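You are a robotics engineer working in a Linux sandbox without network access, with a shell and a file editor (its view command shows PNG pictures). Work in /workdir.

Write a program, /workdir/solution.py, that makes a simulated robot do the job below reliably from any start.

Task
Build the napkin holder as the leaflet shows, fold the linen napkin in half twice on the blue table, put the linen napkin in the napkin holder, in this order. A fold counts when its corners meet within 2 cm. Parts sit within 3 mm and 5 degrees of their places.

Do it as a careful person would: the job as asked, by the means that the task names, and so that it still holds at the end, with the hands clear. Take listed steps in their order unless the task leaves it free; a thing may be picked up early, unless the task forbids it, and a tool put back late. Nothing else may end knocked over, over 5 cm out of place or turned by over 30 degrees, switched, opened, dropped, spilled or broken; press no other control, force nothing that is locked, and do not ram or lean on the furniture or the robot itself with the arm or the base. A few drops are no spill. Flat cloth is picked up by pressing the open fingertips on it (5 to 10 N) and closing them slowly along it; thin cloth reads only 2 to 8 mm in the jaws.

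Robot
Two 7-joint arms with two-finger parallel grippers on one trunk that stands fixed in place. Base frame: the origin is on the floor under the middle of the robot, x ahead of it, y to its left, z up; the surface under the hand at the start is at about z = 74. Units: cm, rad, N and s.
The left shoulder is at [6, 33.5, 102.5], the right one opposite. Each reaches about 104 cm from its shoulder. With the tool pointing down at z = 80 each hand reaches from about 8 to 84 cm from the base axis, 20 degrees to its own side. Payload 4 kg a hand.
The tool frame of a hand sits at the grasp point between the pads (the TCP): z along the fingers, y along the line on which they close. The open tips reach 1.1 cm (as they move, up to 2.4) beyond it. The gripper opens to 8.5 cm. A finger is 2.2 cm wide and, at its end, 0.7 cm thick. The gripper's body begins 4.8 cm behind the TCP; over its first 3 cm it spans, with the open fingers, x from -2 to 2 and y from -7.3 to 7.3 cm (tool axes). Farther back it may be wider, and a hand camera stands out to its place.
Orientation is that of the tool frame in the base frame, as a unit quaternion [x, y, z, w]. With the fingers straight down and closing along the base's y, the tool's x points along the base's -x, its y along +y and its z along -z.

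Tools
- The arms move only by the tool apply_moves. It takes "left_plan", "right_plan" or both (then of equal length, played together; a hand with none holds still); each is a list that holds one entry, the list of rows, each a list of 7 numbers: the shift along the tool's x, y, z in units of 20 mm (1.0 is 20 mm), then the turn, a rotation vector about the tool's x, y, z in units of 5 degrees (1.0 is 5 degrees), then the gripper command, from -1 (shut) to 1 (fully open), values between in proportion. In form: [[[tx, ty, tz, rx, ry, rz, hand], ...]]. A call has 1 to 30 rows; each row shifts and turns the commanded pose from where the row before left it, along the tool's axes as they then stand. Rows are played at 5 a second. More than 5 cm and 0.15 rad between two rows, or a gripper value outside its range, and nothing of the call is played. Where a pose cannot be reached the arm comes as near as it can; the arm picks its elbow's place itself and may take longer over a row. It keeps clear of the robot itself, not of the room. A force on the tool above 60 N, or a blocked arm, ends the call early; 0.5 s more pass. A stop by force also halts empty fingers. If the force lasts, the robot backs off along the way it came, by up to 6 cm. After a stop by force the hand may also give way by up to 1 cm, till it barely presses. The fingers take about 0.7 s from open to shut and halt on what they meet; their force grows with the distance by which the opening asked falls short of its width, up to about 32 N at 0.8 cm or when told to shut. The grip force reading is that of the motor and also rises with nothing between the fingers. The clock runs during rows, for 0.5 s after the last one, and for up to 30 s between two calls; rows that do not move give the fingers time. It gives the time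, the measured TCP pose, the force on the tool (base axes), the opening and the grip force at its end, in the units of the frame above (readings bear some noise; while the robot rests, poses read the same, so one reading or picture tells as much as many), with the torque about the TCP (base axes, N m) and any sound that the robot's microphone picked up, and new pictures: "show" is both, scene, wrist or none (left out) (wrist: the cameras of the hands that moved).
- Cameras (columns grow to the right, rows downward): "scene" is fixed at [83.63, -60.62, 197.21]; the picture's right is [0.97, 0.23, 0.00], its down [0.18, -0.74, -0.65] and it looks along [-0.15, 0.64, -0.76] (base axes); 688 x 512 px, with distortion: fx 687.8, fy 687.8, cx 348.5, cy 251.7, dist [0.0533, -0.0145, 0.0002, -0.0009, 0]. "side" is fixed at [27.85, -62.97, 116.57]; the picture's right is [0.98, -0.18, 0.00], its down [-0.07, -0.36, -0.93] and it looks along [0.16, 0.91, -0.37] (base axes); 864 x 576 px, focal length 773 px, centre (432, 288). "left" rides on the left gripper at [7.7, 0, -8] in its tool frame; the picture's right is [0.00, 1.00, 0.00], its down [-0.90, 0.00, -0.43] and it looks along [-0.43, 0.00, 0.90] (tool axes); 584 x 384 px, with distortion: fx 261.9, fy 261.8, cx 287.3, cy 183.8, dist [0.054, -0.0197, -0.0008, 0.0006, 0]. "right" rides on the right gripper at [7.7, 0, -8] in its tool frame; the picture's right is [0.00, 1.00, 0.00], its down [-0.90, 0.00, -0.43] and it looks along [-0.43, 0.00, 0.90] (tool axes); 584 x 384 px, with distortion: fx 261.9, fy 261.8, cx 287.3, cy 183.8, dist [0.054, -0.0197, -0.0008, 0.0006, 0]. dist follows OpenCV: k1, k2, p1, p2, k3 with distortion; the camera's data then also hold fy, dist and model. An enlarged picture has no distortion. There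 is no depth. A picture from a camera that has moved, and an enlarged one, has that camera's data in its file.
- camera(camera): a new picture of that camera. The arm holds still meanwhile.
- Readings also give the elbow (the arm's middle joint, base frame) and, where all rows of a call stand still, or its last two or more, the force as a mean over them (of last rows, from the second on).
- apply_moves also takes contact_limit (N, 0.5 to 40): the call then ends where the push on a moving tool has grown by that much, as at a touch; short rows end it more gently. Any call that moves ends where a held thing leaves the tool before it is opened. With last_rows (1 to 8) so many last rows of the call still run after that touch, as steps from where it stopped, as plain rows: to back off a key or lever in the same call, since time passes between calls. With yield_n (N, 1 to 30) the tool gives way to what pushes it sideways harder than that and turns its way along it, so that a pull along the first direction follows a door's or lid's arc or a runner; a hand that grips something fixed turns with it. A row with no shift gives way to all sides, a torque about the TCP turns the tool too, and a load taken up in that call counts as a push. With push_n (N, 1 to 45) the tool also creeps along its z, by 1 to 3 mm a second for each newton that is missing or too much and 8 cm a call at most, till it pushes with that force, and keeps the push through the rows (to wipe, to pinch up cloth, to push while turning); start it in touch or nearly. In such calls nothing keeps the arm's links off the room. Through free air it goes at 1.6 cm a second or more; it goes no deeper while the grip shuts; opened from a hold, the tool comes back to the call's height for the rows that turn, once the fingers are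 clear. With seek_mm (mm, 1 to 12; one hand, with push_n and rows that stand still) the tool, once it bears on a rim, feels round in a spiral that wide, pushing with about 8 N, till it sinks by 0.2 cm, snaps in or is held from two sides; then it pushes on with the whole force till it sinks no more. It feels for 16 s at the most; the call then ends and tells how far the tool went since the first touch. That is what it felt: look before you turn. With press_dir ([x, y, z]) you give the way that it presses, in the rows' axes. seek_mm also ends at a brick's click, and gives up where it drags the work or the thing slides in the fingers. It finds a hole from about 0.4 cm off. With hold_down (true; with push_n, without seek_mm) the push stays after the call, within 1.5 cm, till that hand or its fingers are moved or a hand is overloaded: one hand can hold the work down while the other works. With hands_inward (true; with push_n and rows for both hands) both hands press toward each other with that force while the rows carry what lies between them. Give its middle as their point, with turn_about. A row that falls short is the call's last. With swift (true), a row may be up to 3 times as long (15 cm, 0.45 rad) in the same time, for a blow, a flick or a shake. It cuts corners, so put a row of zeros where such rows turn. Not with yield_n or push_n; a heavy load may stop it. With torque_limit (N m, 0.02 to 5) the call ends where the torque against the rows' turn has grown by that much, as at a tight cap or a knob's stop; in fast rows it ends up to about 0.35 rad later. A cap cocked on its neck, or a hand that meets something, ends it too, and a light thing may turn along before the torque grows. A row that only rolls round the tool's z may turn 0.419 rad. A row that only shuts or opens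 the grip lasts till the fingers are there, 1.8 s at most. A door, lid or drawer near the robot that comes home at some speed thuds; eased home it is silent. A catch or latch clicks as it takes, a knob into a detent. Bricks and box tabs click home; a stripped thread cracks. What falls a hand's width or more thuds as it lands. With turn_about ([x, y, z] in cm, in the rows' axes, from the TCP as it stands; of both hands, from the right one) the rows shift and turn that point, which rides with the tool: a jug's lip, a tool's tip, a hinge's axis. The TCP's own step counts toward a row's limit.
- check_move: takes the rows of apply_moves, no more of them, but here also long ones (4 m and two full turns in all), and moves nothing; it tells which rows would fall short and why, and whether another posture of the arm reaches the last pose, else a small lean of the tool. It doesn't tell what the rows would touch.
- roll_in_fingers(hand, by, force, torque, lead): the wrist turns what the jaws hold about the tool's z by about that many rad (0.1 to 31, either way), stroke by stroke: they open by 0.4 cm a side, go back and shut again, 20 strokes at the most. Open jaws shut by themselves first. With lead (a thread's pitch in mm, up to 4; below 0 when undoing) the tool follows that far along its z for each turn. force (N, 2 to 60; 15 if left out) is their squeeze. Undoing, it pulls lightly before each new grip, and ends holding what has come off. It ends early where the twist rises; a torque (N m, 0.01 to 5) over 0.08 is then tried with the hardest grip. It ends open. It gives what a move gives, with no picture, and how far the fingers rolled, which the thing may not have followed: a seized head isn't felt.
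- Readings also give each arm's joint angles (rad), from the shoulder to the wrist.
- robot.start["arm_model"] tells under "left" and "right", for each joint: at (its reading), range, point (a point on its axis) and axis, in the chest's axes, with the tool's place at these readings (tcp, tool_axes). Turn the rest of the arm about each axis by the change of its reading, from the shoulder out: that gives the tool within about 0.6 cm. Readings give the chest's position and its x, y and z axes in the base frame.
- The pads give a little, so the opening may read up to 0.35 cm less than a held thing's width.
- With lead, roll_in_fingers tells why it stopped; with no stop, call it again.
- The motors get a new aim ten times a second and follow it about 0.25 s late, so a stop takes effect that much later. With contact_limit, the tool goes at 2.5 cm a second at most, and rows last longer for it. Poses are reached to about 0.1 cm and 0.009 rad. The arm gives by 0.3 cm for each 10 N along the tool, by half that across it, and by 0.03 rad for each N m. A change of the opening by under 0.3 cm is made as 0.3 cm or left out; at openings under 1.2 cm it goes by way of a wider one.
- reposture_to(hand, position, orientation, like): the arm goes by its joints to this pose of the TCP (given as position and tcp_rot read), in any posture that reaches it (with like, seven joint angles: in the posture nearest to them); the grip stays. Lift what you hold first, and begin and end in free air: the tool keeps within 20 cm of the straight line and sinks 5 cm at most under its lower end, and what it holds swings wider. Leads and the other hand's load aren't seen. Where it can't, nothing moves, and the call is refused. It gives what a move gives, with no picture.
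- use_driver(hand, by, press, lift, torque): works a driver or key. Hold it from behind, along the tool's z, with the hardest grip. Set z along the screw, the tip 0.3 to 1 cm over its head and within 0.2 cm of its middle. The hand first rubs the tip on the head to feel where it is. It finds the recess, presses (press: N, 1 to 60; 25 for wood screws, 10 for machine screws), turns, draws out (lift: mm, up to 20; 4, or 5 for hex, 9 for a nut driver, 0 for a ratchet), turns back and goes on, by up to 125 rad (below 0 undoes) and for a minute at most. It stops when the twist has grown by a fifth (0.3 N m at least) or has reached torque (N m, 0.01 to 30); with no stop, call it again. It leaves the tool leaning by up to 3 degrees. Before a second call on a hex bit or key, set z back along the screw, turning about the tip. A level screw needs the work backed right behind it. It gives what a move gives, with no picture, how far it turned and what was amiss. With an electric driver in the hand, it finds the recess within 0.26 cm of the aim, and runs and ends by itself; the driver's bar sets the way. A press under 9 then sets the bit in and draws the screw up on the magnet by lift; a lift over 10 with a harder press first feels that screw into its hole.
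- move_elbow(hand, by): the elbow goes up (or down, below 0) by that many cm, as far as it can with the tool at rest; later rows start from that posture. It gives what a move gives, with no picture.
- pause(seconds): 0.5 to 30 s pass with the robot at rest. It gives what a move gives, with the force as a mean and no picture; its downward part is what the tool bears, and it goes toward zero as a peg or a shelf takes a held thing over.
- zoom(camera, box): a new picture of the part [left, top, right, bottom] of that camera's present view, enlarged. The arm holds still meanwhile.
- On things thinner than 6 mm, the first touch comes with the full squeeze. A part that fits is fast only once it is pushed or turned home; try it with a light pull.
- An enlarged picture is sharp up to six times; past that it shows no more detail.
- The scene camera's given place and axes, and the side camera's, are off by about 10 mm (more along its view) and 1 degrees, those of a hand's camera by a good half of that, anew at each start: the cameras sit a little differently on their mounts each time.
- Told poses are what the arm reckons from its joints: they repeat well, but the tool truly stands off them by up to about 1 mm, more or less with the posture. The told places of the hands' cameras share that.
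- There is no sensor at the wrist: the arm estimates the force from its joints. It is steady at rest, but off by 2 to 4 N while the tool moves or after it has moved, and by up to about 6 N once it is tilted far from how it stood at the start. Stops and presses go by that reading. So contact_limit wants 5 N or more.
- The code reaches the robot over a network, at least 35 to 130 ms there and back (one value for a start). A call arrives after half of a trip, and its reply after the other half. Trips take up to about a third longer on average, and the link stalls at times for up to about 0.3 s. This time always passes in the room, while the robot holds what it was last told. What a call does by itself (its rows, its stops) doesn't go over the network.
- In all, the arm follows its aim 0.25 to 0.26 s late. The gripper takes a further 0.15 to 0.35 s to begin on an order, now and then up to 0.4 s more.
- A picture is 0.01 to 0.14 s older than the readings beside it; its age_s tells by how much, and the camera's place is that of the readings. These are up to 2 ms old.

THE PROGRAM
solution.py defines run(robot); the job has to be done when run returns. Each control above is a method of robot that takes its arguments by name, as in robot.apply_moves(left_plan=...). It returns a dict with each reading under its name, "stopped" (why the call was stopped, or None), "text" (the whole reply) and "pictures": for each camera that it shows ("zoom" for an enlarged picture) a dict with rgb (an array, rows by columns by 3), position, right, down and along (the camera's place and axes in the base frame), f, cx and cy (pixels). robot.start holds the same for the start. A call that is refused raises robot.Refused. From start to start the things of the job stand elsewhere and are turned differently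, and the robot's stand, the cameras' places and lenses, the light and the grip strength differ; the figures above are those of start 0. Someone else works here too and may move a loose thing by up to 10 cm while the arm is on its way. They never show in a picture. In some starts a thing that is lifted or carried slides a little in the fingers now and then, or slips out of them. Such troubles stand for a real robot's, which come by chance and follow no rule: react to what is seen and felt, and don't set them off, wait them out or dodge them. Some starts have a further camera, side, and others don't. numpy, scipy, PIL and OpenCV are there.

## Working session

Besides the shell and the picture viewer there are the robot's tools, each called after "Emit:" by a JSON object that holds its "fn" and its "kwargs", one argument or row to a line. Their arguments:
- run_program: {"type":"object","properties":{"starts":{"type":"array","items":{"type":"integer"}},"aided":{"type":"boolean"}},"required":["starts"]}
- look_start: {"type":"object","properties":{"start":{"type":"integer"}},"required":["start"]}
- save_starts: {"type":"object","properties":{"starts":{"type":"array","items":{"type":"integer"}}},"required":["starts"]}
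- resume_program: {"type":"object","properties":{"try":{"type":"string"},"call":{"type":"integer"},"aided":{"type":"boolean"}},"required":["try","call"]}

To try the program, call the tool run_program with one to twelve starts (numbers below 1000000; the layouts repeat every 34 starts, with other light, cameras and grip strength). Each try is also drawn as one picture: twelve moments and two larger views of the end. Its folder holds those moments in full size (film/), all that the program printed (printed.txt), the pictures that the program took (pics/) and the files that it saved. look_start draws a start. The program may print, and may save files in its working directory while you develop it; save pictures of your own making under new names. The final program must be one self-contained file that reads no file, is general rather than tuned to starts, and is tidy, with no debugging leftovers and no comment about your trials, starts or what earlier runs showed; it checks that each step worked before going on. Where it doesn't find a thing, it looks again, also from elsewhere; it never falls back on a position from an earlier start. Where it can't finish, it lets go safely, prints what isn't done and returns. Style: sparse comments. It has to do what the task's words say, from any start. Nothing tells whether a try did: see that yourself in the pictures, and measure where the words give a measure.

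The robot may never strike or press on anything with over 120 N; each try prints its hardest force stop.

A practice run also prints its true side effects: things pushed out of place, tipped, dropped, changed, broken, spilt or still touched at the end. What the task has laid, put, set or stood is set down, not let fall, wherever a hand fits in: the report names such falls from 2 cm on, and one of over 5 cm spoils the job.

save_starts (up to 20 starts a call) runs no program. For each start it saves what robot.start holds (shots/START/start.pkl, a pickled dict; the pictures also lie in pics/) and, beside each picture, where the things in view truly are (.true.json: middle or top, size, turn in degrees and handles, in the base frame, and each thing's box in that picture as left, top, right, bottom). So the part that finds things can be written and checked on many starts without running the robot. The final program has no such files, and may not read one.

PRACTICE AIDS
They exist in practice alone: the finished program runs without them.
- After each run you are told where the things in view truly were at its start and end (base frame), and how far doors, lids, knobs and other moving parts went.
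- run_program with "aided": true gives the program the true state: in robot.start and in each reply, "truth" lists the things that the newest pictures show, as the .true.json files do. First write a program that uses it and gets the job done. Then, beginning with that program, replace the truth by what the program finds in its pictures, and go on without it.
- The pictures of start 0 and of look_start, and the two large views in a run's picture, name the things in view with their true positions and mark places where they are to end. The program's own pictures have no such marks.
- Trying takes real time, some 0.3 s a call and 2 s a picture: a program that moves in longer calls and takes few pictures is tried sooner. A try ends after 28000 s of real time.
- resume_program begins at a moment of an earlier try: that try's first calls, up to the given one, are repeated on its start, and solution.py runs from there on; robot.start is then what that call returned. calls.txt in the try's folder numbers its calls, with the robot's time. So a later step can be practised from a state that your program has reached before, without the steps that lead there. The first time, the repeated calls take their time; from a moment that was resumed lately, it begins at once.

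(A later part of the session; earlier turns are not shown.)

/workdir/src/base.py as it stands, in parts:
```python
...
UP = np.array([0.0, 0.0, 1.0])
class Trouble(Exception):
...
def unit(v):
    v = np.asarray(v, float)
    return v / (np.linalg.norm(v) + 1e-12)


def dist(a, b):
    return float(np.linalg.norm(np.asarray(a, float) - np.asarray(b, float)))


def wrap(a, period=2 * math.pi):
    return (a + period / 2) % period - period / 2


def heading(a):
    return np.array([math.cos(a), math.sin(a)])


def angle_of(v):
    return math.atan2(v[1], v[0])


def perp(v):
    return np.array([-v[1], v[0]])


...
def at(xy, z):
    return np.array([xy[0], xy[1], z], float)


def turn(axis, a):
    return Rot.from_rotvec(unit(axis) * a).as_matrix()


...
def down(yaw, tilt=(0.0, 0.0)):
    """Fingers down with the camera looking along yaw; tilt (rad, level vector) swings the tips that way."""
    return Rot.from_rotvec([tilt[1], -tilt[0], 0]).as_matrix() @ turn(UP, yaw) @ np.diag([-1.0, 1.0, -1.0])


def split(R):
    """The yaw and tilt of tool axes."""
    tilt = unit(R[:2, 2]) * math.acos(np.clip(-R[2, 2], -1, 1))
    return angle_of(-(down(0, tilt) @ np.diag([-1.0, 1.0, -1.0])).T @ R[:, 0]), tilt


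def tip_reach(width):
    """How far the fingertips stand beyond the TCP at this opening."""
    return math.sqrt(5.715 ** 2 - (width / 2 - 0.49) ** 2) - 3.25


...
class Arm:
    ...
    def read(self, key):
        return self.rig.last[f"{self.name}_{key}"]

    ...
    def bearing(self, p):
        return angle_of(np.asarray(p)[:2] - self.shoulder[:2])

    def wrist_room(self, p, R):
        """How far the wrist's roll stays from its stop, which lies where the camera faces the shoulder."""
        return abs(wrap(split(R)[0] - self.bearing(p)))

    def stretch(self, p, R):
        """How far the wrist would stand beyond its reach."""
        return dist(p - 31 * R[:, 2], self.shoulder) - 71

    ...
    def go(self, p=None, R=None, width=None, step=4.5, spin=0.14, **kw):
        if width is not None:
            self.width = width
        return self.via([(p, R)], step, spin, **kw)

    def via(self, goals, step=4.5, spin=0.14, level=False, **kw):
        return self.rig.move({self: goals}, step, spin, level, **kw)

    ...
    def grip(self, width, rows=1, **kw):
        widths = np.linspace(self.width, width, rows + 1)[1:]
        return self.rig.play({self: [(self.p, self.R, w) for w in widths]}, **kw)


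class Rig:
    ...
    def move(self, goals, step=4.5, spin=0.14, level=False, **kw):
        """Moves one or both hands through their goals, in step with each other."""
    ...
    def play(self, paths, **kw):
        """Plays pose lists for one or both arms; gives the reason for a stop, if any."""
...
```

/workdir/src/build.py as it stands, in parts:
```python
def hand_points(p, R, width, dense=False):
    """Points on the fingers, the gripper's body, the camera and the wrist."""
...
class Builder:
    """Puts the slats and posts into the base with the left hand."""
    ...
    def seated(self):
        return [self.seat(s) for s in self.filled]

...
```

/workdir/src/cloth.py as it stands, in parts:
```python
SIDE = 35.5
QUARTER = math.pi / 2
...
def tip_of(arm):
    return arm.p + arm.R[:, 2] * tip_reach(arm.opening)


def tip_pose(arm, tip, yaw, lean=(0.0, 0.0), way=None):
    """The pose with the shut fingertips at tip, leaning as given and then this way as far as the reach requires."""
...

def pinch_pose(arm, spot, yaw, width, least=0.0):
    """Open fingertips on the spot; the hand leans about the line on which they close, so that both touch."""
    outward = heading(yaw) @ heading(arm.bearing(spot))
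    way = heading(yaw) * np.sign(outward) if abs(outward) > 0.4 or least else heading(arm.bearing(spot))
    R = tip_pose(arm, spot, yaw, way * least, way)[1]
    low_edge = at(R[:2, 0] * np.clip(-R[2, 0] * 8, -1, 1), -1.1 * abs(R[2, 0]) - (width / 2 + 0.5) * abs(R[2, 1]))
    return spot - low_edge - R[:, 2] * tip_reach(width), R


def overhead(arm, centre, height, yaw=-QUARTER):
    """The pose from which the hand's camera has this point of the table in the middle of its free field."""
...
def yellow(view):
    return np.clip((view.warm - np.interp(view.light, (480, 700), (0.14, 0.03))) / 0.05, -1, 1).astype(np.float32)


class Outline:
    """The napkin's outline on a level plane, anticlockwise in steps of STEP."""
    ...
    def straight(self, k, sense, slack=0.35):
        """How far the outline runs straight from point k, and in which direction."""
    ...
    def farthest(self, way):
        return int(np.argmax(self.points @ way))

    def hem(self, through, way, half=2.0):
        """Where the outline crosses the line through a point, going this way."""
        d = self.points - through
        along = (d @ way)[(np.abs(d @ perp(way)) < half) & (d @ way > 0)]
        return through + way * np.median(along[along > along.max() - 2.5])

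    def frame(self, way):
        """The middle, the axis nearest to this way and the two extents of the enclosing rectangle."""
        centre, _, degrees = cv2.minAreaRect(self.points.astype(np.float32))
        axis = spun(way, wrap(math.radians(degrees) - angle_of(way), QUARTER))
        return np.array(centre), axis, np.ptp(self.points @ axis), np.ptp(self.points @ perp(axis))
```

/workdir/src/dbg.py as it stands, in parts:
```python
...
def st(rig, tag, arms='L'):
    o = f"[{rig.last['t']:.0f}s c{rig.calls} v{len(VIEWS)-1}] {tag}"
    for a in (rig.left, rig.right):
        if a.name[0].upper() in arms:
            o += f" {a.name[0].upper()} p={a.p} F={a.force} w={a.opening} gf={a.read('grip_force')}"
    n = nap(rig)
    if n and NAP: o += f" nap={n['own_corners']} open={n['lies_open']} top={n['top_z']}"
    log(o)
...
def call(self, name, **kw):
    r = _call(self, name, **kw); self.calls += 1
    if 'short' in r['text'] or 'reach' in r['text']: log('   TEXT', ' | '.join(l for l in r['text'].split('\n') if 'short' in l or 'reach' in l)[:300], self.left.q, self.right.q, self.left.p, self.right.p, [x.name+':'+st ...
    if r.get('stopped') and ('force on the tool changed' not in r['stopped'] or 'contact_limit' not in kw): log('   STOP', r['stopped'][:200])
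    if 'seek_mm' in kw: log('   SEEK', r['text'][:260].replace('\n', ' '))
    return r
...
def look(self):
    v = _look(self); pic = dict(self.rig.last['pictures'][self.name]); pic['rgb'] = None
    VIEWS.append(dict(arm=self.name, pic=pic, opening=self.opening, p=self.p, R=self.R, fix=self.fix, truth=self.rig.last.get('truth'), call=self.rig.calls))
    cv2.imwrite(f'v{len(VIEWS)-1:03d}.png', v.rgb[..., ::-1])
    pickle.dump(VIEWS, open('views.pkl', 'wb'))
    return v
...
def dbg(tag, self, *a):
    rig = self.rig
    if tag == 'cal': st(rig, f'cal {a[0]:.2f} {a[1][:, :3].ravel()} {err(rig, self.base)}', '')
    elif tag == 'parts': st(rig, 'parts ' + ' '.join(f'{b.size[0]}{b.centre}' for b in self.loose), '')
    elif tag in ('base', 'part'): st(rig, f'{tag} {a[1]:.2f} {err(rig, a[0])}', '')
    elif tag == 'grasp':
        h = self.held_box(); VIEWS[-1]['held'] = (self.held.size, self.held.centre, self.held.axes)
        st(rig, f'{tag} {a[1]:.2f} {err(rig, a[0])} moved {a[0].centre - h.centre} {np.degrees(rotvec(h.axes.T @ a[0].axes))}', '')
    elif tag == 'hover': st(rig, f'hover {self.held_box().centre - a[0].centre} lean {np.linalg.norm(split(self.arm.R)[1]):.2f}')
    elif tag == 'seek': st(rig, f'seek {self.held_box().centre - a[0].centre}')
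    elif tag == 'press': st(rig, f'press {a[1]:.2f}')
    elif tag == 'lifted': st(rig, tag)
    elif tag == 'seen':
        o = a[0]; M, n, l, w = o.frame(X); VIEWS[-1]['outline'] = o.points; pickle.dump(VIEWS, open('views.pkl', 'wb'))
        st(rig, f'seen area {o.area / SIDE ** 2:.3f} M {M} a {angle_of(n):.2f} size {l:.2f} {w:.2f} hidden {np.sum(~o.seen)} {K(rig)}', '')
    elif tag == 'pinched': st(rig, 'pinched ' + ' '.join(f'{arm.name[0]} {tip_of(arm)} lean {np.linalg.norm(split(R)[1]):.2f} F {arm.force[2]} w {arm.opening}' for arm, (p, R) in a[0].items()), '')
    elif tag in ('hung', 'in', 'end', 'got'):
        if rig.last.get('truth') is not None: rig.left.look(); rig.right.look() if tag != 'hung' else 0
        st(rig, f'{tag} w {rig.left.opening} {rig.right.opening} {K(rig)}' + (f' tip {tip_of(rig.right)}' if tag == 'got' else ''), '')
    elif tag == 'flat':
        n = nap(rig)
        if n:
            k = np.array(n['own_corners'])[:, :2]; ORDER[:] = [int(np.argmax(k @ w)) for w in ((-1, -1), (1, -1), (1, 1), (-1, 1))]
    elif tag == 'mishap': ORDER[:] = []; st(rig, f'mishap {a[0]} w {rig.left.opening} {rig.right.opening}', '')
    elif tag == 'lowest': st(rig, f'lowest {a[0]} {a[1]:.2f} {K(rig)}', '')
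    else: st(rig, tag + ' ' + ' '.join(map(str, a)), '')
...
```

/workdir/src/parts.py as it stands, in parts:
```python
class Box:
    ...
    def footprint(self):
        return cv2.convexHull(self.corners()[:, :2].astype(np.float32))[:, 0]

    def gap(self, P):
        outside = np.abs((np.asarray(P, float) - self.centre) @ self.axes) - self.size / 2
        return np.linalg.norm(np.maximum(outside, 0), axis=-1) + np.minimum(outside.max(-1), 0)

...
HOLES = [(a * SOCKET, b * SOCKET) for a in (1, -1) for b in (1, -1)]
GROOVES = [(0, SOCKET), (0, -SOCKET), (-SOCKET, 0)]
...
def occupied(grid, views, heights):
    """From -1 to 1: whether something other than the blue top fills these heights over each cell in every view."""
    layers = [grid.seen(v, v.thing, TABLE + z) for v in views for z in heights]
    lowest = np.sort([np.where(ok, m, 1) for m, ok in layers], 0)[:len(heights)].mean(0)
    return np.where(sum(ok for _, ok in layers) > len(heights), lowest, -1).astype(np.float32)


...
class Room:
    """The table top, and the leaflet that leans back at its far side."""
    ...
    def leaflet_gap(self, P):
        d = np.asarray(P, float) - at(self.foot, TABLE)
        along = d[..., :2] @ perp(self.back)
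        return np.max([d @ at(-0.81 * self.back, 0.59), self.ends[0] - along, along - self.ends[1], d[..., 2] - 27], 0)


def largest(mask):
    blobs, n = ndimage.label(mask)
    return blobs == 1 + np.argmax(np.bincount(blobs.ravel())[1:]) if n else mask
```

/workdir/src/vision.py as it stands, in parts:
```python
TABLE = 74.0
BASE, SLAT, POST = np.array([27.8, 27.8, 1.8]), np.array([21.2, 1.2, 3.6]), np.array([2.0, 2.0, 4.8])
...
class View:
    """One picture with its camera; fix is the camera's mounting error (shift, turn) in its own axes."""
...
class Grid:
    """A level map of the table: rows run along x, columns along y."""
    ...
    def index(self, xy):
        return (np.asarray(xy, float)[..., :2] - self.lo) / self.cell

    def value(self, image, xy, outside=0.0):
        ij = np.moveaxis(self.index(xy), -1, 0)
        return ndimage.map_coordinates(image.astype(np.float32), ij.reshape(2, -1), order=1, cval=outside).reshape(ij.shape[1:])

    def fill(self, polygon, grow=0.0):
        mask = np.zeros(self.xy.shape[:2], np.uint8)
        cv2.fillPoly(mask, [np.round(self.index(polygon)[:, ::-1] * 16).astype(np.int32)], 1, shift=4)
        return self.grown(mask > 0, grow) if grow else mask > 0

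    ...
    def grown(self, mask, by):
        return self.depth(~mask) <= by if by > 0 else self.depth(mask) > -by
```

```bash
cd /workdir; cp src/fold.py fold_old.py; cp exp.py exp_tuft.py; cat > src/fold.py <<'E'


class Mishap(Exception):
    """A step with the napkin did not work; the work goes on from a fresh look."""


class Folder:
    """Spreads the napkin, folds it twice and lays it in the holder, with both hands."""

    def __init__(self, rig, room, base, parts):
        self.rig, self.left, self.right = rig, rig.left, rig.right
        self.hands = (rig.left, rig.right)
        self.room, self.base, self.solids = room, base, [base] + parts
        self.near, self.span, self.misses = room.near - 0.5, SIDE - 2.6, 0
        self.grid = grid = Grid((self.near - 2, -22), (self.near + 56, 104), 0.15)
        self.table = (room.grid.value(room.top, grid.xy) > 0.5) & ~grid.fill(base.footprint(), 0.5)
        self.lane, self.far = self.find_lane()
        self.track = max(self.lane + 1, min(self.lane + 6, 30))
        self.where = np.array([self.near + 19, 76.0])
        self.parked = at(base.centre[:2] - (5, 5), 100), down(-2.2)

    def clearance(self, pose, width=0.0, leaflet=True):
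        points = hand_points(*pose, width, dense=True)
        return min([self.room.leaflet_gap(points).min()] * leaflet + [s.gap(points).min() for s in self.solids])

    def find_lane(self):
        """The least y of the napkin's right hem that the leaning right hand allows, and the most x of the hands."""
        for y in np.arange(self.base.footprint()[:, 1].max() + 3, 44, 0.5):
            poses = [self.trailing((self.near + dx, y + 1), 0.8)[self.right] for dx in (33, 37)]
            poses += [pinch_pose(self.right, np.array([self.near + 20, y + 1, TABLE]), -QUARTER, 3.8, 0.3),
                      self.hold((self.near + 3, y + 2), 0, 1.6, 0.3)[self.right]]
            if min(self.clearance(pose, 3, False) for pose in poses) > 0.9:
                break
        for x in self.near + np.arange(37.5, 33, -0.25):
            poses = [pose for dy in (1, 6) for pose in self.trailing((x, y + dy), 0.8).values()]
            if min(self.room.leaflet_gap(hand_points(*pose, 2, dense=True)).min() for pose in poses) > 0.5:
                break
        return float(y), float(x)

    def hold(self, start, angle, height, back=0.0, splay=(0.0, 0.3)):
        """Both hands on a line from the right fingertips at start; back swings the tips against the way of laying."""
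        u = heading(angle)
        return {self.left: tip_pose(self.left, at(start + u * self.span, TABLE + height), angle - math.pi, perp(u) * back - u * splay[0]),
                self.right: tip_pose(self.right, at(start, TABLE + height), angle - math.pi, perp(u) * back + u * splay[1])}

    def trailing(self, start, height):
        """Both hands far out and low over the table, at the end of a draw."""
        poses = self.hold(np.asarray(start), QUARTER, height, -0.2)
        poses[self.right] = tip_pose(self.right, at(start, TABLE + height), self.right.bearing(start) - math.pi + 0.15)
        return {arm: (p + UP * (1.1 * abs(R[2, 0]) + abs(R[2, 1])), R) for arm, (p, R) in poses.items()}

    def carry(self, stations, step=3.0):
        arms = list(stations[0])
        stopped = self.rig.move({arm: [s[arm] for s in stations] for arm in arms}, step)
        if stopped or min(arm.opening for arm in arms) < 0.05 or max(dist(arm.p, stations[-1][arm][0]) for arm in arms) > 3:
            raise Mishap("the napkin was not carried as planned")

    def take_up_line(self, slack=0.0):
        """Notes the distance between the pinches; gives the line that they lie on."""
        start, end = tip_of(self.right)[:2], tip_of(self.left)[:2]
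        self.span = dist(start, end) - slack
        return start, angle_of(end - start)

    def see(self, height=42, spread=8.0, park=True):
        """The outline of the napkin, looked for around where it should be."""
        left, right, grid = self.left, self.right, self.grid
        lowest, seen = np.ones(grid.xy.shape[:2], np.float32), np.zeros(grid.xy.shape[:2], bool)
        spots = [self.where + Y * s for s in sorted({-spread, spread}, key=lambda s: abs(self.where[1] + s - left.p[1]))]
        spares = [np.array([self.near + 20, y]) for y in (self.lane + 10, self.lane + 35, 88)]
        left.width = 8.5
        for k in range(7):
            goals = {left: [raised(left, 86), overhead(left, spots.pop(0), height)]}
            if park and k == 0:
                goals[right] = [raised(right, 88), self.parked]
            self.rig.move(goals)
            view = left.look()
            layer, ok = grid.seen(view, yellow(view), TABLE + 0.15)
            lowest, seen = np.where(ok, np.minimum(lowest, layer), lowest), seen | ok
            if spots:
                continue
            mask = largest(grid.grown(grid.grown((lowest > 0) & seen & self.table, -0.6), 0.6))
            mask = grid.grown(mask, 0.6) & (lowest > 0) & seen & self.table
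            beyond = grid.grown(mask, 0.6) & self.table & ~seen
            if mask.sum() * grid.cell ** 2 < 60:
                if not spares:
                    break
                spots = [spares.pop(0)]
            elif beyond.sum() > 20 and k < 5 and park:
                spots = [np.median(grid.xy[beyond], 0)]
            else:
                outline = Outline(grid, mask, seen & self.table)
                self.where = outline.centre
                dbg('seen', self, outline)
                return outline
        raise Trouble("the napkin was not found on the table")

    def gather(self, poses, width, end=0.0, drift=np.zeros(3)):
        """Presses the open fingertips on the cloth and closes them slowly; the hands drift meanwhile."""
        rig, n = self.rig, math.ceil((width - end) / 0.9)
        rig.move({a: [(p + UP * 0.6, R), (p + UP * 0.3, R)] for a, (p, R) in poses.items()}, step=0.7)
        rig.play({a: [(a.p, a.R, width)] * 5 for a in poses}, push_n=8)
        shares = np.clip(np.arange(n + 4) / n, 0, 1)
        widths = width + (end - width) * shares
        # The tips reach farther as they close, so the hand backs off in step.
        backs = [0.8 * (tip_reach(w) - tip_reach(width)) for w in widths]
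        rig.play({a: [(a.p + drift * t - a.R[:, 2] * b, a.R, w) for t, b, w in zip(shares, backs, widths[1:])] for a in poses}, push_n=8)

    def pinch(self, poses, width, first=None, drift=np.zeros(3)):
        """Picks the cloth up; with first, a stroke to that opening comes before, which makes the tuft taller."""
        rig = self.rig
        for arm in poses:
            arm.width = width
        rig.move({a: [raised(a, 86), within(a, at(p, 86.5), R), (p + UP * 2.5, R)] for a, (p, R) in poses.items()})
        if max(dist(a.p, p + UP * 2.5) for a, (p, R) in poses.items()) > 0.8:
            raise Mishap("the hands did not reach the napkin")
        if first:
            self.gather(poses, width, first)
            rig.move({a: [(a.p + UP, None)] for a in poses})
            rig.play({a: [(a.p, a.R, w) for w in np.linspace(first, width, 4)] for a in poses})
        self.gather(poses, width, 0, drift)
        dbg('pinched', self, poses)
        if min(a.opening for a in poses) < 0.05:
            raise Mishap("a pinch came up empty")

    def test_grip(self, arms):
        self.carry([{a: within(a, a.p + UP * 3, a.R) for a in arms}], 1.5)

    def let_go(self, arms, width=4.0):
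        self.rig.play({a: [(a.p, a.R, w) for w in (width / 2, width, width, width)] for a in arms})
        self.rig.move({a: [(a.p - a.R[:, 2] * 6, None), within(a, a.p - a.R[:, 2] * 8 + UP * 8 - at(X, 0) * 6, a.R)] for a in arms}, step=3)

    def lowest_corner(self, plumb):
        """The lowest point of the hanging napkin, from two places of the right hand's camera."""
        right, lines = self.right, []
        way = heading(right.bearing(plumb))
        right.width = 8.5
        for side in (5, -5):
            right.go(at(plumb - way * 15 + perp(way) * side, 96), down(angle_of(way) - math.pi, way * 1.15))
            self.rig.call("pause", seconds=1.0)
            view = right.look()
            cloth = np.argwhere(cv2.morphologyEx(((yellow(view) > 0) & (view.free > 0)).astype(np.uint8), cv2.MORPH_OPEN, np.ones((3, 3))))
            ground = view.ground(cloth[:, ::-1], TABLE)
            over_table = self.grid.value(self.grid.grown(self.table, -2.0) & (self.grid.xy[..., 0] < self.room.foot[0] - 3), ground) > 0.5
            mask = np.zeros(view.free.shape, bool)
            mask[tuple(cloth[over_table].T)] = True
            if mask.sum() < 300:
                return None
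            rays = view.rays(np.argwhere(largest(mask))[:, ::-1])
            rays /= np.linalg.norm(rays, axis=1, keepdims=True)
            lines.append((view.pos, unit(rays[np.argsort(rays[:, 2] / (rays[:, :2] @ way))[:8]].mean(0))))
        across = [np.eye(3) - np.outer(d, d) for _, d in lines]
        tip = np.linalg.solve(sum(across), sum(m @ p for m, (p, _) in zip(across, lines)))
        dbg('lowest', self, tip, np.linalg.norm(across[0] @ (tip - lines[0][0])))
        return tip if np.linalg.norm(across[0] @ (tip - lines[0][0])) < 1.2 and dist(tip[:2], plumb) < 13 else None

    def inset(self):
        """How far inside a hem to pinch: both fingertips on the cloth, and deeper after a miss."""
        return 2.2 + 0.6 * (self.misses % 3)

    def hang(self, outline):
        """Lifts the napkin by a hem near a corner; gives the corner that then hangs lowest."""
        left = self.left
        options = []
        for score, k in outline.corners() or [(0, int(np.argmax(outline.seen)))]:
            for sense in (1, -1):
                run = outline.straight(k, sense)[0]
                j = (k + sense * int(np.clip(run - 1.5, 6.5, 8.5) / Outline.STEP)) % len(outline.points)
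                spot = at(outline.points[j] + outline.inward(j) * self.inset(), TABLE)
                for yaw in angle_of(outline.inward(j)) + np.array([QUARTER, -QUARTER]):
                    pose = pinch_pose(left, spot, yaw, 3.4)
                    if outline.seen[j] and self.clearance(pose, 3.4) > 0.8 and left.stretch(*pose) < 0:
                        options.append((score + 0.3 * min(run, 11) + 0.5 * min(left.wrist_room(*pose), 2), yaw, pose))
        if not options:
            raise Trouble("the napkin lies out of reach")
        _, yaw, pose = sorted(options, key=lambda o: -o[0])[2 * self.misses % len(options)]
        self.pinch({left: pose}, 3.4)
        self.test_grip([left])
        plumb = np.array([self.near + 12, 53.0])
        self.carry([{left: tip_pose(left, at(tip_of(left), 88), yaw)}, {left: tip_pose(left, at((tip_of(left)[:2] + plumb) / 2, 112), -QUARTER)},
                    {left: tip_pose(left, at(plumb, 122), -QUARTER)}], 3.5)
        for z in (133, 125, 117, 109):
            self.carry([{left: tip_pose(left, at(plumb, z), -QUARTER)}])
            tip = self.lowest_corner(plumb)
            if tip is not None:
                return tip
        raise Mishap("the napkin's lowest corner was not seen")

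    def draw(self, stations, y, last=2.2):
        """Hangs the napkin from both hands and draws it over the table's near edge, so that it lies out behind them."""
        near, x = self.near, max(self.far - 4.5, self.near + 32.2)
        self.carry(stations + [self.hold(np.array([near + dx, y]), QUARTER, h) for dx, h in ((5, 39), (-7, 38), (-7, 19), (5, 11))], 3.4)
        self.carry([self.hold(np.array([near + 22, y]), QUARTER, 8), self.trailing((x - 1.5, y), last + 2), self.trailing((x, y), last)], 2.4)
        self.where = np.array([near + 19, y + SIDE / 2 - 1])
        return x

    def draw_flat(self, stations):
        """Draws the napkin out; the opening fingers sweep on, to turn the hem that they held forward."""
        height, width = dbg('sweep', self)
        x = self.draw(stations, self.track, height)
        steps = [(min(x + d, self.far), min(w, width)) for d, w in zip((0.1, 0.4, 0.9, 1.6, 2.4, 3.2, 4, 4.5), (0.7, 1.2, 1.6, 2, 2.5, 3, 3, 3))]
        self.rig.play({a: [(*self.trailing((x, self.track), height)[a], w) for x, w in steps] for a in self.hands})
        self.rig.move({a: [within(a, a.p + UP * 3, a.R), within(a, a.p - a.R[:, 2] * 4 + UP * 9, a.R)] for a in self.hands}, step=2.5)

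    def corner_pinch(self, arm, corner, along, inward):
        return pinch_pose(arm, at(corner + along * 1.3 + inward * self.inset(), TABLE), angle_of(inward) - QUARTER, 3.4)

    def shake_out(self, outline):
        """Gets two neighbouring corners of a crumpled napkin into the hands, and draws it out."""
        left, right = self.left, self.right
        tip = self.hang(outline)
        way = heading(right.bearing(tip))
        R = down(angle_of(way) - math.pi, way * 1.35)
        if tip[2] < 86:
            self.carry([{left: tip_pose(left, tip_of(left) + UP * (86 - tip[2]), -QUARTER)}], 1.5)
            tip = at(tip, 86)
        p = tip + UP * 2.0 - R[:, 2] * 0.4
        right.via([(p - R[:, 2] * 7, R), (p, R)], step=2)
        right.grip(0, rows=4)
        right.grip(0)
        dbg('got', self)
        if right.opening < 0.05:
            raise Mishap("the hanging corner was missed")
        self.span = 0.97 * dist(tip_of(left), tip + UP * 2.0)
        self.draw([], self.track + 2)
        self.let_go([left], 3.5)
        self.where = np.array([self.near + 12, self.track + 26])
        outline, held = self.see(40, 0, park=False), tip_of(right)[:2]
        corners = [k for _, k in outline.corners() if 27 < dist(outline.points[k], held) < 38 and outline.points[k, 0] < held[0] - 9]
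        ends = self.near_ends(outline)
        if not corners or ends and dist(*outline.points[ends]) > 30 and outline.points[ends, 0].max() < held[0] - 9:
            return self.let_go([right])
        k = min(corners, key=lambda k: outline.points[k, 0])
        along = outline.straight(k, 1)[1]
        self.pinch({left: self.corner_pinch(left, outline.points[k], along, perp(along))}, 3.4)
        self.test_grip([left])
        start, angle = self.take_up_line()
        lift = {arm: within(arm, at(arm.p, 88), arm.R) for arm in self.hands}
        self.draw_flat([lift, self.hold(np.array([self.near + 17, self.track]), (angle + QUARTER) / 2, 28)])

    def near_ends(self, outline):
        """The two near corners of the outline, if both hands can take them."""
        ends = [outline.farthest(-X - 0.8 * Y), outline.farthest(-X + 0.8 * Y)]
        right, left = outline.points[ends]
        if 15 < dist(right, left) < 44 and left[1] - right[1] > 12:
            poses = self.end_pinches(outline, ends)
            dbg('ends', self, right, left, outline.seen[ends], [(round(self.clearance(pose, 3.4), 1), round(-pose[1][2, 2], 2)) for pose in poses.values()])
            if all(self.clearance(pose, 3.4) > 0.3 and arm.stretch(*pose) < 0 and -pose[1][2, 2] > 0.6 for arm, pose in poses.items()):
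                return ends
        return None

    def end_pinches(self, outline, ends):
        u, poses = unit(np.diff(outline.points[ends], axis=0)[0]), {}
        for arm, k in zip((self.right, self.left), ends):
            inward = unit(unit(outline.along(k, 3) - outline.points[k]) + unit(outline.along(k, -3) - outline.points[k]) + outline.inward(k))
            spot = outline.points[k] + inward * 1.8 - perp(u) * (self.inset() - 1.2)
            poses[arm] = pinch_pose(arm, at(spot, TABLE), QUARTER + np.clip(angle_of(u) - QUARTER, -0.5, 0.5) - math.pi, 3.4)
        return poses

    def draw_again(self, outline, ends):
        self.pinch(self.end_pinches(outline, ends), 3.4)
        self.test_grip(self.hands)
        start, angle = self.take_up_line()
        self.span = max(self.span, min(self.span + 2, SIDE - 3.2))
        self.draw_flat([self.hold(start + X * 2, angle, 12), self.hold(np.array([self.near + 10, self.track]), QUARTER, 30)])

    def middles(self, outline):
        """The middles of the side hems, if the napkin lies flat."""
        axis = outline.frame(X)[1]
        corners = outline.points[[outline.farthest(axis * a + perp(axis) * b) for a, b in ((-1, -1), (1, -1), (1, 1), (-1, 1))]]
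        sides = np.linalg.norm(corners - np.roll(corners, -1, 0), axis=1)
        skew = dist(*corners[::2]) - dist(*corners[1::2])
        right, left = corners[:2].mean(0), corners[2:].mean(0)
        right, left = outline.hem(right + perp(axis) * 5, right - left, 0), outline.hem(left - perp(axis) * 5, left - right, 0)
        dbg('middles', self, sides, round(skew, 2), round(outline.area / SIDE ** 2, 3), right, left)
        if np.abs(sides - SIDE + 0.3).max() < 0.9 and abs(skew) < 1.2 and outline.area > 0.965 * SIDE ** 2 and abs(angle_of(axis)) < 0.25:
            return right, left
        return None
E
python3 - <<'E'
import re
s=open('/workdir/src/fold.py').read()
s=s.replace('''        right, left = corners[:2].mean(0), corners[2:].mean(0)
        right, left = outline.hem(right + perp(axis) * 5, right - left, 0), outline.hem(left - perp(axis) * 5, left - right, 0)
''','''        u = unit(corners[2:].sum(0) - corners[:2].sum(0))
        right, left = outline.hem(corners[:2].mean(0) + u * 5, -u), outline.hem(corners[2:].mean(0) - u * 5, u)
''')
s+='''
    def release(self, ahead, steps):
        """Opens the fingers while they move on, so that the tuft falls forward."""
        self.rig.play({a: [(*within(a, a.p + at(ahead * d, 0), a.R), w) for d, w in steps] for a in self.hands})
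        self.rig.move({a: [within(a, a.p + at(ahead * 0.8, z), a.R) for z in (3, 12)] for a in self.hands}, step=2)

    def fold_once(self, right, left):
        u = unit(left - right)
        yaw = angle_of(u) - math.pi
        self.pinch({self.right: pinch_pose(self.right, at(right + u * 1.0, TABLE), yaw, 3.8, 0.15),
                    self.left: pinch_pose(self.left, at(left - u * 1.1, TABLE), yaw, 3.8)}, 3.8)
        self.test_grip(self.hands)
        start, angle = self.take_up_line(-0.1)
        depth = min(self.room.leaflet_gap(at((self.near, self.lane + dy), TABLE)) for dy in (0, 18)) / 0.81
        end = np.array([self.near + 2 + np.clip((depth - SIDE) / 2, 1, 2.5), self.lane + 2])
        run, splay = min(27, math.sqrt(100 ** 2 - (end[0] - 6) ** 2) - 33.5 - end[1]), (-0.2, 0.3)
        self.carry([self.hold(start, angle, 8), self.hold(start, angle, 22), self.hold(end + [5, 10], 0.8, 23, 0.1),
                    self.hold(end + Y * run, 0, 22, 0.3, splay)], 2.8)
        dbg('hung', self)
        # A shallow touchdown keeps the hems from turning under.
        self.carry([self.hold(end + Y * d, 0, h, 0.3, splay) for d, h in ((run, 21), (run - 0.5, 17.4), (13, 13.6), (7, 7), (0, 1.6))], 2)
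        self.release(-Y, ((0, 0.5), (0, 1.0), (0.2, 1.4), (0.5, 1.8), (0.8, 2), (1, 2)))
        self.where = end + (self.span / 2, 7)

    def fold_twice(self, outline):
        middle, axis, _, _ = outline.frame(X)
        u, yaw, left, poses = perp(axis), angle_of(axis) - QUARTER, self.left, {}
        for arm, side, least in ((self.right, -1, 0.3), (left, 1, 0.0)):
            spot = outline.hem(middle, u * side) - u * side * 1.5
            ends = [outline.hem(spot - u * side, axis * end, 1.0) for end in (1, -1)]
            poses[arm] = pinch_pose(arm, at(spot + axis * (axis @ (np.mean(ends, 0) - spot)), TABLE), yaw, 8.5, least)
        self.pinch(poses, 8.5, first=5)
        # A loop of cloth may stand crosswise between the pads, which then do not hold the lower layer.
        p, R = left.p, left.R
        for roll in (0.5, -0.5, 0.7, -0.7):
            if left.opening < 0.85:
                break
            left.go(p + UP * 0.2, R, width=1.8)
            left.go(p + UP * 0.05, turn(UP, roll) @ R)
            left.grip(0)
            left.go(p, R)
            dbg('unjam', self, roll, left.opening)
        start, angle = self.take_up_line(-0.1)
        self.carry([self.hold(start, angle, 8), self.hold(start, angle, 19)])
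        dbg('hung', self)
        y = self.lane + 3
        self.carry([self.hold(np.array([self.near + dx, y]), QUARTER, h, 0.3) for dx, h in ((-7, 19), (-7, 10), (2, 8), (10, 5), (18.5, 1.4))])
        self.release(X, ((0, 0.6), (0.2, 1.5), (0.8, 2.5), (1.5, 3.5), (2.2, 4), (3, 4), (4, 4)))
        self.where = np.array([self.near + 14, y + self.span / 2])

    def lay_in(self, outline):
        """Takes the folded napkin by its last fold and trails it over the holder's side onto the base."""
        middle, axis, _, width = outline.frame(X)
        u, yaw, poses = perp(axis), angle_of(axis) - QUARTER, {}
        for arm, side, least in ((self.right, -1, 0.3), (self.left, 1, 0.0)):
            spot = outline.hem(middle + u * side * (width / 2 - 1.9), axis, 0.8) - axis * 2.5
            poses[arm] = pinch_pose(arm, at(spot, TABLE), yaw, 6.4, least)
        self.pinch(poses, 6.4, drift=at(-3.2 * axis, 0))
        start, angle = self.take_up_line()
        self.carry([self.hold(start - axis, angle, 8), self.hold(start - axis * 5, angle, 20)])
        dbg('hung', self)
        angle = QUARTER + wrap(self.base.yaw, QUARTER)
        u = heading(angle)
        ahead, start = -perp(u), self.base.centre[:2] - u * self.span / 2
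        self.carry([self.hold(start + ahead * d, angle, h, b) for d, h, b in ((-23, 20, 0), (-23, 13, 0), (-11, 10, 0.1), (-3, 7, 0.2), (4, 3.4, 0.3))])
        self.release(ahead, ((0, 0.6), (0.2, 1.5), (0.8, 2.5), (1.5, 3.5), (2.2, 4), (3, 4)))
        dbg('end', self)

    def put_down(self):
        """Lays whatever the hands hold on the table, and lets go."""
        rig, arms = self.rig, [a for a in self.hands if 0.05 < a.opening < 1.4]
        idle = [a for a in self.hands if a not in arms]
        if max((tip_of(a)[2] for a in arms), default=0) < TABLE + 5:
            if arms:
                rig.move({a: [(a.p + UP * min(0, TABLE + 1.8 - tip_of(a)[2]), None)] for a in arms}, 1.5)
            return self.let_go([a for a in self.hands if tip_of(a)[2] < TABLE + 12] or [self.left])
        for arm in idle:
            arm.go(*within(arm, arm.p - arm.R[:, 2] * 3 + UP * 4, arm.R), width=4)
        if self.right in idle:
            self.right.via([raised(self.right, 90), self.parked])
        elif idle:
            self.left.via([raised(self.left, 90), tip_pose(self.left, (self.near + 14, 82, 100), -QUARTER)])
        if len(arms) == 2:
            self.span = min(dist(tip_of(self.left), tip_of(self.right)), 44)
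        top = 39 if len(arms) == 2 else 50
        stations = [{a: tip_pose(a, at(tip_of(a), TABLE + top), split(a.R)[0]) for a in arms}] if min(tip_of(a)[0] for a in arms) < self.near + 2 else []
        for dx, h in ((6, top), (10, 22), (20, 3)):
            start = np.array([self.near + dx, self.track + (0 if len(arms) == 2 else 8 if arms == [self.right] else 22)])
            stations.append(self.hold(start, QUARTER, h) if len(arms) == 2 else {arms[0]: tip_pose(arms[0], at(start, TABLE + h), -2.0)})
        rig.move({a: [s[a] for s in stations] for a in arms}, 3)
        self.let_go(arms)
        self.where = np.array([self.near + 16, self.track + 16])

    def fold_and_stow(self, middles):
        dbg('flat', self)
        self.fold_once(*middles)
        outline = self.see(40, 0)
        _, _, length, width = outline.frame(X)
        if abs(length - SIDE - 0.6) > 1.5 or abs(width - SIDE / 2 - 0.3) > 1.5:
            raise Mishap("the first fold is not even")
        self.fold_twice(outline)
        outline = self.see(36, 0)
        _, _, length, width = outline.frame(X)
        if max(length, width) > SIDE / 2 + 2.5:
            raise Mishap("the second fold is not even")
        self.lay_in(outline)

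    def work(self):
        draws = 0
        while dbg('go_on', self):
            try:
                outline = self.see()
                middles = outline.area > 0.8 * SIDE ** 2 and self.middles(outline)
                if middles:
                    return self.fold_and_stow(middles)
                ends = self.near_ends(outline) if outline.area > 0.42 * SIDE ** 2 else None
                draws = draws + 1 if ends and (draws < 3 or outline.area > 0.85 * SIDE ** 2) else 0
                dbg('round', self, draws)
                if draws:
                    self.draw_again(outline, ends)
                else:
                    self.shake_out(outline)
                self.misses = 0
            except Mishap as mishap:
                print("Starting over:", mishap)
                dbg('mishap', self, mishap)
                self.misses += 1
                self.put_down()
        raise Trouble("the napkin could not be folded")
'''
open('/workdir/src/fold.py','w').write(s)
c=open('/workdir/src/cloth.py').read()
c=c.replace('''def pinch_pose(''','''def within(arm, p, R):
    """The pose, drawn back towards the shoulder as far as the reach requires."""
    return p - at(heading(arm.bearing(p - 31 * R[:, 2])), 0) * 1.1 * max(arm.stretch(p, R) + 0.7, 0), R


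def raised(arm, z):
    return within(arm, at(arm.p, max(arm.p[2], z)), arm.R)


def pinch_pose(''',1)
open('/workdir/src/cloth.py','w').write(c)
d=open('/workdir/src/dbg.py').read()
d=d.replace("""    if tag == 'cal':""","""    if tag == 'go_on': return rig.last['t'] < LIMIT
    if tag == 'sweep':
        SWEEPS.append(SWEEPS.pop(0)); st(rig, f'sweep {SWEEPS[-1]}', ''); return SWEEPS[-1]
    if tag == 'cal':""",1)
open('/workdir/src/dbg.py','w').write(d)
E
cat > t7.py <<'E'
import sys,pickle,glob,os
os.chdir('/workdir')
exec(''.join(open(f'src/{n}.py').read() for n in 'base vision parts build cloth fold'.split()))
def dbg(*a): pass
class R: start={}
def load(d):
    V=pickle.load(open(d+'/views.pkl','rb')); views=[]
    for k,v in enumerate(V):
        if v['call']>30: break
        pic=dict(v['pic']); pic['rgb']=cv2.imread(f'{d}/v{k:03d}.png')[...,::-1]
        views.append(View(pic,[w['fix'] for w in V if w['arm']==v['arm']][-1],v['opening']))
    T=[t for v in V for t in v['truth'] or [] if t['name']=='napkin holder' and 'centre' in t][-1]
    return views,T
out={}
for d in sorted(glob.glob('runs/039_*')+glob.glob('runs/040_*')):
    try: views,T=load(d)
    except Exception as e: print(d,e); continue
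    room=Room(views); out[d]=(dict(room.__dict__,grid=None),T)
pickle.dump(out,open('rooms.pkl','wb'))
E
python3 t7.py; cat > t8.py <<'E'
import sys,pickle,glob,os
exec(''.join(open(f'src/{n}.py').read() for n in 'base vision parts build cloth fold'.split()))
def dbg(*a): pass
class R: start={}
for d,(rd,T) in pickle.load(open('rooms.pkl','rb')).items():
    room=Room.__new__(Room); room.__dict__.update(rd); room.grid=Grid((14, -22), (96, 112), 0.3)
    rig=Rig(R); b=Builder(rig); b.room=room; b.base=Box(BASE,T['centre'],turn(UP,math.radians(T['yaw']))); b.filled=GROOVES+HOLES
    f=Folder(rig,room,b.base,b.seated())
    print(d[5:],T['centre'][:2],T['yaw'],'near %.1f lane %.1f track %.1f far +%.1f'%(f.near,f.lane,f.track,f.far-f.near),'foot',room.foot.round(1),room.back.round(2),np.round(room.ends,1),'depth',[round(float(room.leaflet_gap(at((f.near,y),TABLE)))/.81,1) for y in (f.track,f.track+33)])
E
python3 t8.py
```

```text
039_start0 [56.6, 6.3] -6.0 near 34.5 lane 24.6 track 30.0 far +35.5 foot [72.2 54.6] [1.   0.09] [-30.   12.2] depth [39.9, 36.8]
039_start13 [53.2, 15.9] 3.0 near 33.9 lane 37.5 track 38.5 far +34.0 foot [87.  58.5] [ 0.8 -0.6] [-37.8  36.8] depth [30.5, 50.3]
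039_start15 [53.0, 14.7] 140.0 near 34.5 lane 43.8 track 44.8 far +37.5 foot [83.  21.7] [ 0.77 -0.64] [-25.   39.2] depth [52.0, 73.1]
039_start16 [49.5, 8.9] 158.0 near 29.4 lane 30.0 track 31.0 far +37.5 foot [70.2 48.1] [ 1.   -0.02] [-20.9  25.3] depth [40.3, 41.1]
039_start19 [47.9, 11.1] 51.0 near 29.4 lane 33.6 track 34.6 far +37.5 foot [72.9 34.4] [1.   0.06] [-16.8  25.4] depth [43.4, 41.4]
039_start20 [55.2, 9.0] -80.0 near 34.5 lane 29.6 track 30.6 far +37.5 foot [83.4 15.5] [0.96 0.28] [-29.4  36.9] depth [42.8, 33.6]
039_start25 [52.5, 7.8] 92.0 near 34.5 lane 25.7 track 30.0 far +37.5 foot [75.9 39.4] [ 1.   -0.04] [-17.6  25.3] depth [40.9, 42.3]
039_start27 [43.5, 12.9] -117.0 near 24.3 lane 34.6 track 35.6 far +37.5 foot [70.8 56.1] [0.98 0.22] [-39.9  34.2] depth [49.9, 42.6]
039_start3 [55.9, 12.4] -78.0 near 34.5 lane 33.9 track 34.9 far +37.5 foot [82.  46.9] [ 0.94 -0.34] [-37.4  35.2] depth [40.5, 51.8]
039_start33 [53.6, 3.5] 15.0 near 34.5 lane 23.5 track 29.5 far +37.5 foot [78.2 43.6] [ 1.   -0.08] [-22.4  19.8] depth [42.4, 45.2]
039_start8 [45.4, 16.2] -85.0 near 29.4 lane 34.3 track 35.3 far +37.5 foot [72.5 51.3] [1.   0.09] [-25.   17.3] depth [44.4, 41.3]
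039_start9 [51.3, 14.3] -86.0 near 34.5 lane 32.1 track 33.1 far +37.5 foot [75.7 48.8] [1.   0.01] [-17.7  27.9] depth [41.4, 41.0]
040_start0 [56.6, 6.3] -6.0 near 34.5 lane 24.6 track 30.0 far +35.3 foot [74.7 28.3] [1.   0.09] [-3.7 38.6] depth [39.9, 36.8]
040_start13 [53.1, 7.3] 0.0 near 34.2 lane 24.2 track 30.0 far +33.2 foot [87.1 58.4] [ 0.81 -0.59] [-37.7  37. ] depth [26.3, 45.6]
040_start15 [53.7, 12.3] 138.0 near 34.5 lane 36.4 track 37.4 far +37.5 foot [81.8 20.3] [ 0.82 -0.57] [-26.3  41.1] depth [48.7, 67.4]
040_start16 [49.5, 8.9] 158.0 near 29.4 lane 30.0 track 31.0 far +37.5 foot [70.1 43.8] [ 1.   -0.02] [-16.2  29.6] depth [40.3, 41.1]
040_start19 [48.0, 11.2] 50.0 near 29.4 lane 33.8 track 34.8 far +37.5 foot [73.2 29.8] [1.   0.06] [-12.2  30. ] depth [43.4, 41.5]
040_start20 [54.4, 3.8] -88.0 near 34.5 lane 21.2 track 27.2 far +37.5 foot [79.6 29.5] [0.99 0.15] [-22.5  22.5] depth [45.0, 39.8]
040_start23 [53.8, 10.8] -34.0 near 34.2 lane 34.1 track 35.1 far +37.2 foot [82.1 49.4] [ 0.86 -0.51] [-33.7  41. ] depth [34.1, 50.8]
040_start25 [52.5, 6.8] 91.0 near 34.2 lane 23.9 track 29.9 far +37.5 foot [75.7 31.4] [ 0.99 -0.15] [-9.7 33.7] depth [40.8, 45.8]
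040_start3 [55.6, 9.0] -83.0 near 34.5 lane 30.0 track 31.0 far +37.5 foot [79.7 40.8] [ 0.94 -0.34] [-31.1  41.7] depth [39.2, 50.4]
040_start33 [53.6, 3.5] 15.0 near 34.5 lane 23.5 track 29.5 far +37.5 foot [77.4 33.9] [ 1.   -0.08] [-12.7  29.5] depth [42.4, 45.1]
040_start61 [43.7, 13.1] -118.0 near 24.6 lane 34.9 track 35.9 far +37.5 foot [68.4 37.5] [1.   0.05] [-14.6  27.5] depth [43.8, 42.1]
040_start7 [54.8, 13.5] 81.0 near 33.6 lane 32.4 track 33.4 far +34.5 foot [86.6 53.5] [0.74 0.68] [-30.2  36.3] depth [52.7, 30.4]
```

```bash
cd /workdir; cat > t9.py <<'E'
exec(open('t7.py').read().split('out={}')[0])
tiles=[]
for d in sys.argv[1:]:
    views,T=load('runs/'+d); room=Room(views); g=room.grid
    L=[g.seen(v,np.ascontiguousarray(v.rgb[...,::-1]),TABLE) for v in views]
    A=np.array([np.where(ok[...,None],m,np.nan) for m,ok in L]); im=np.nan_to_num(np.nanmedian(A,0)).astype(np.uint8)
    occ=occupied(g,views,(0.3,))>0
    cs,_=cv2.findContours(occ.astype(np.uint8),cv2.RETR_LIST,cv2.CHAIN_APPROX_NONE); cv2.drawContours(im,cs,-1,(0,255,0),1)
    a,b=[g.index(room.foot+perp(room.back)*e)[::-1].astype(int) for e in room.ends]; cv2.line(im,tuple(map(int,a)),tuple(map(int,b)),(0,0,255),1)
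    im=np.ascontiguousarray(im[::-1,::-1]); cv2.putText(im,d,(2,262),0,0.45,(255,255,255),1); tiles.append(im)
tiles+=[np.zeros_like(tiles[0])]*(-len(tiles)%3)
cv2.imwrite('v/a.jpg',np.vstack([np.hstack(tiles[i:i+3]) for i in range(0,len(tiles),3)]))
E
python3 t9.py 040_start13 040_start15 040_start23 040_start3 040_start7 039_start20 2>&1 | grep -v -i warn
```

```text
  A=np.array([np.where(ok[...,None],m,np.nan) for m,ok in L]); im=np.nan_to_num(np.nanmedian(A,0)).astype(np.uint8)
```

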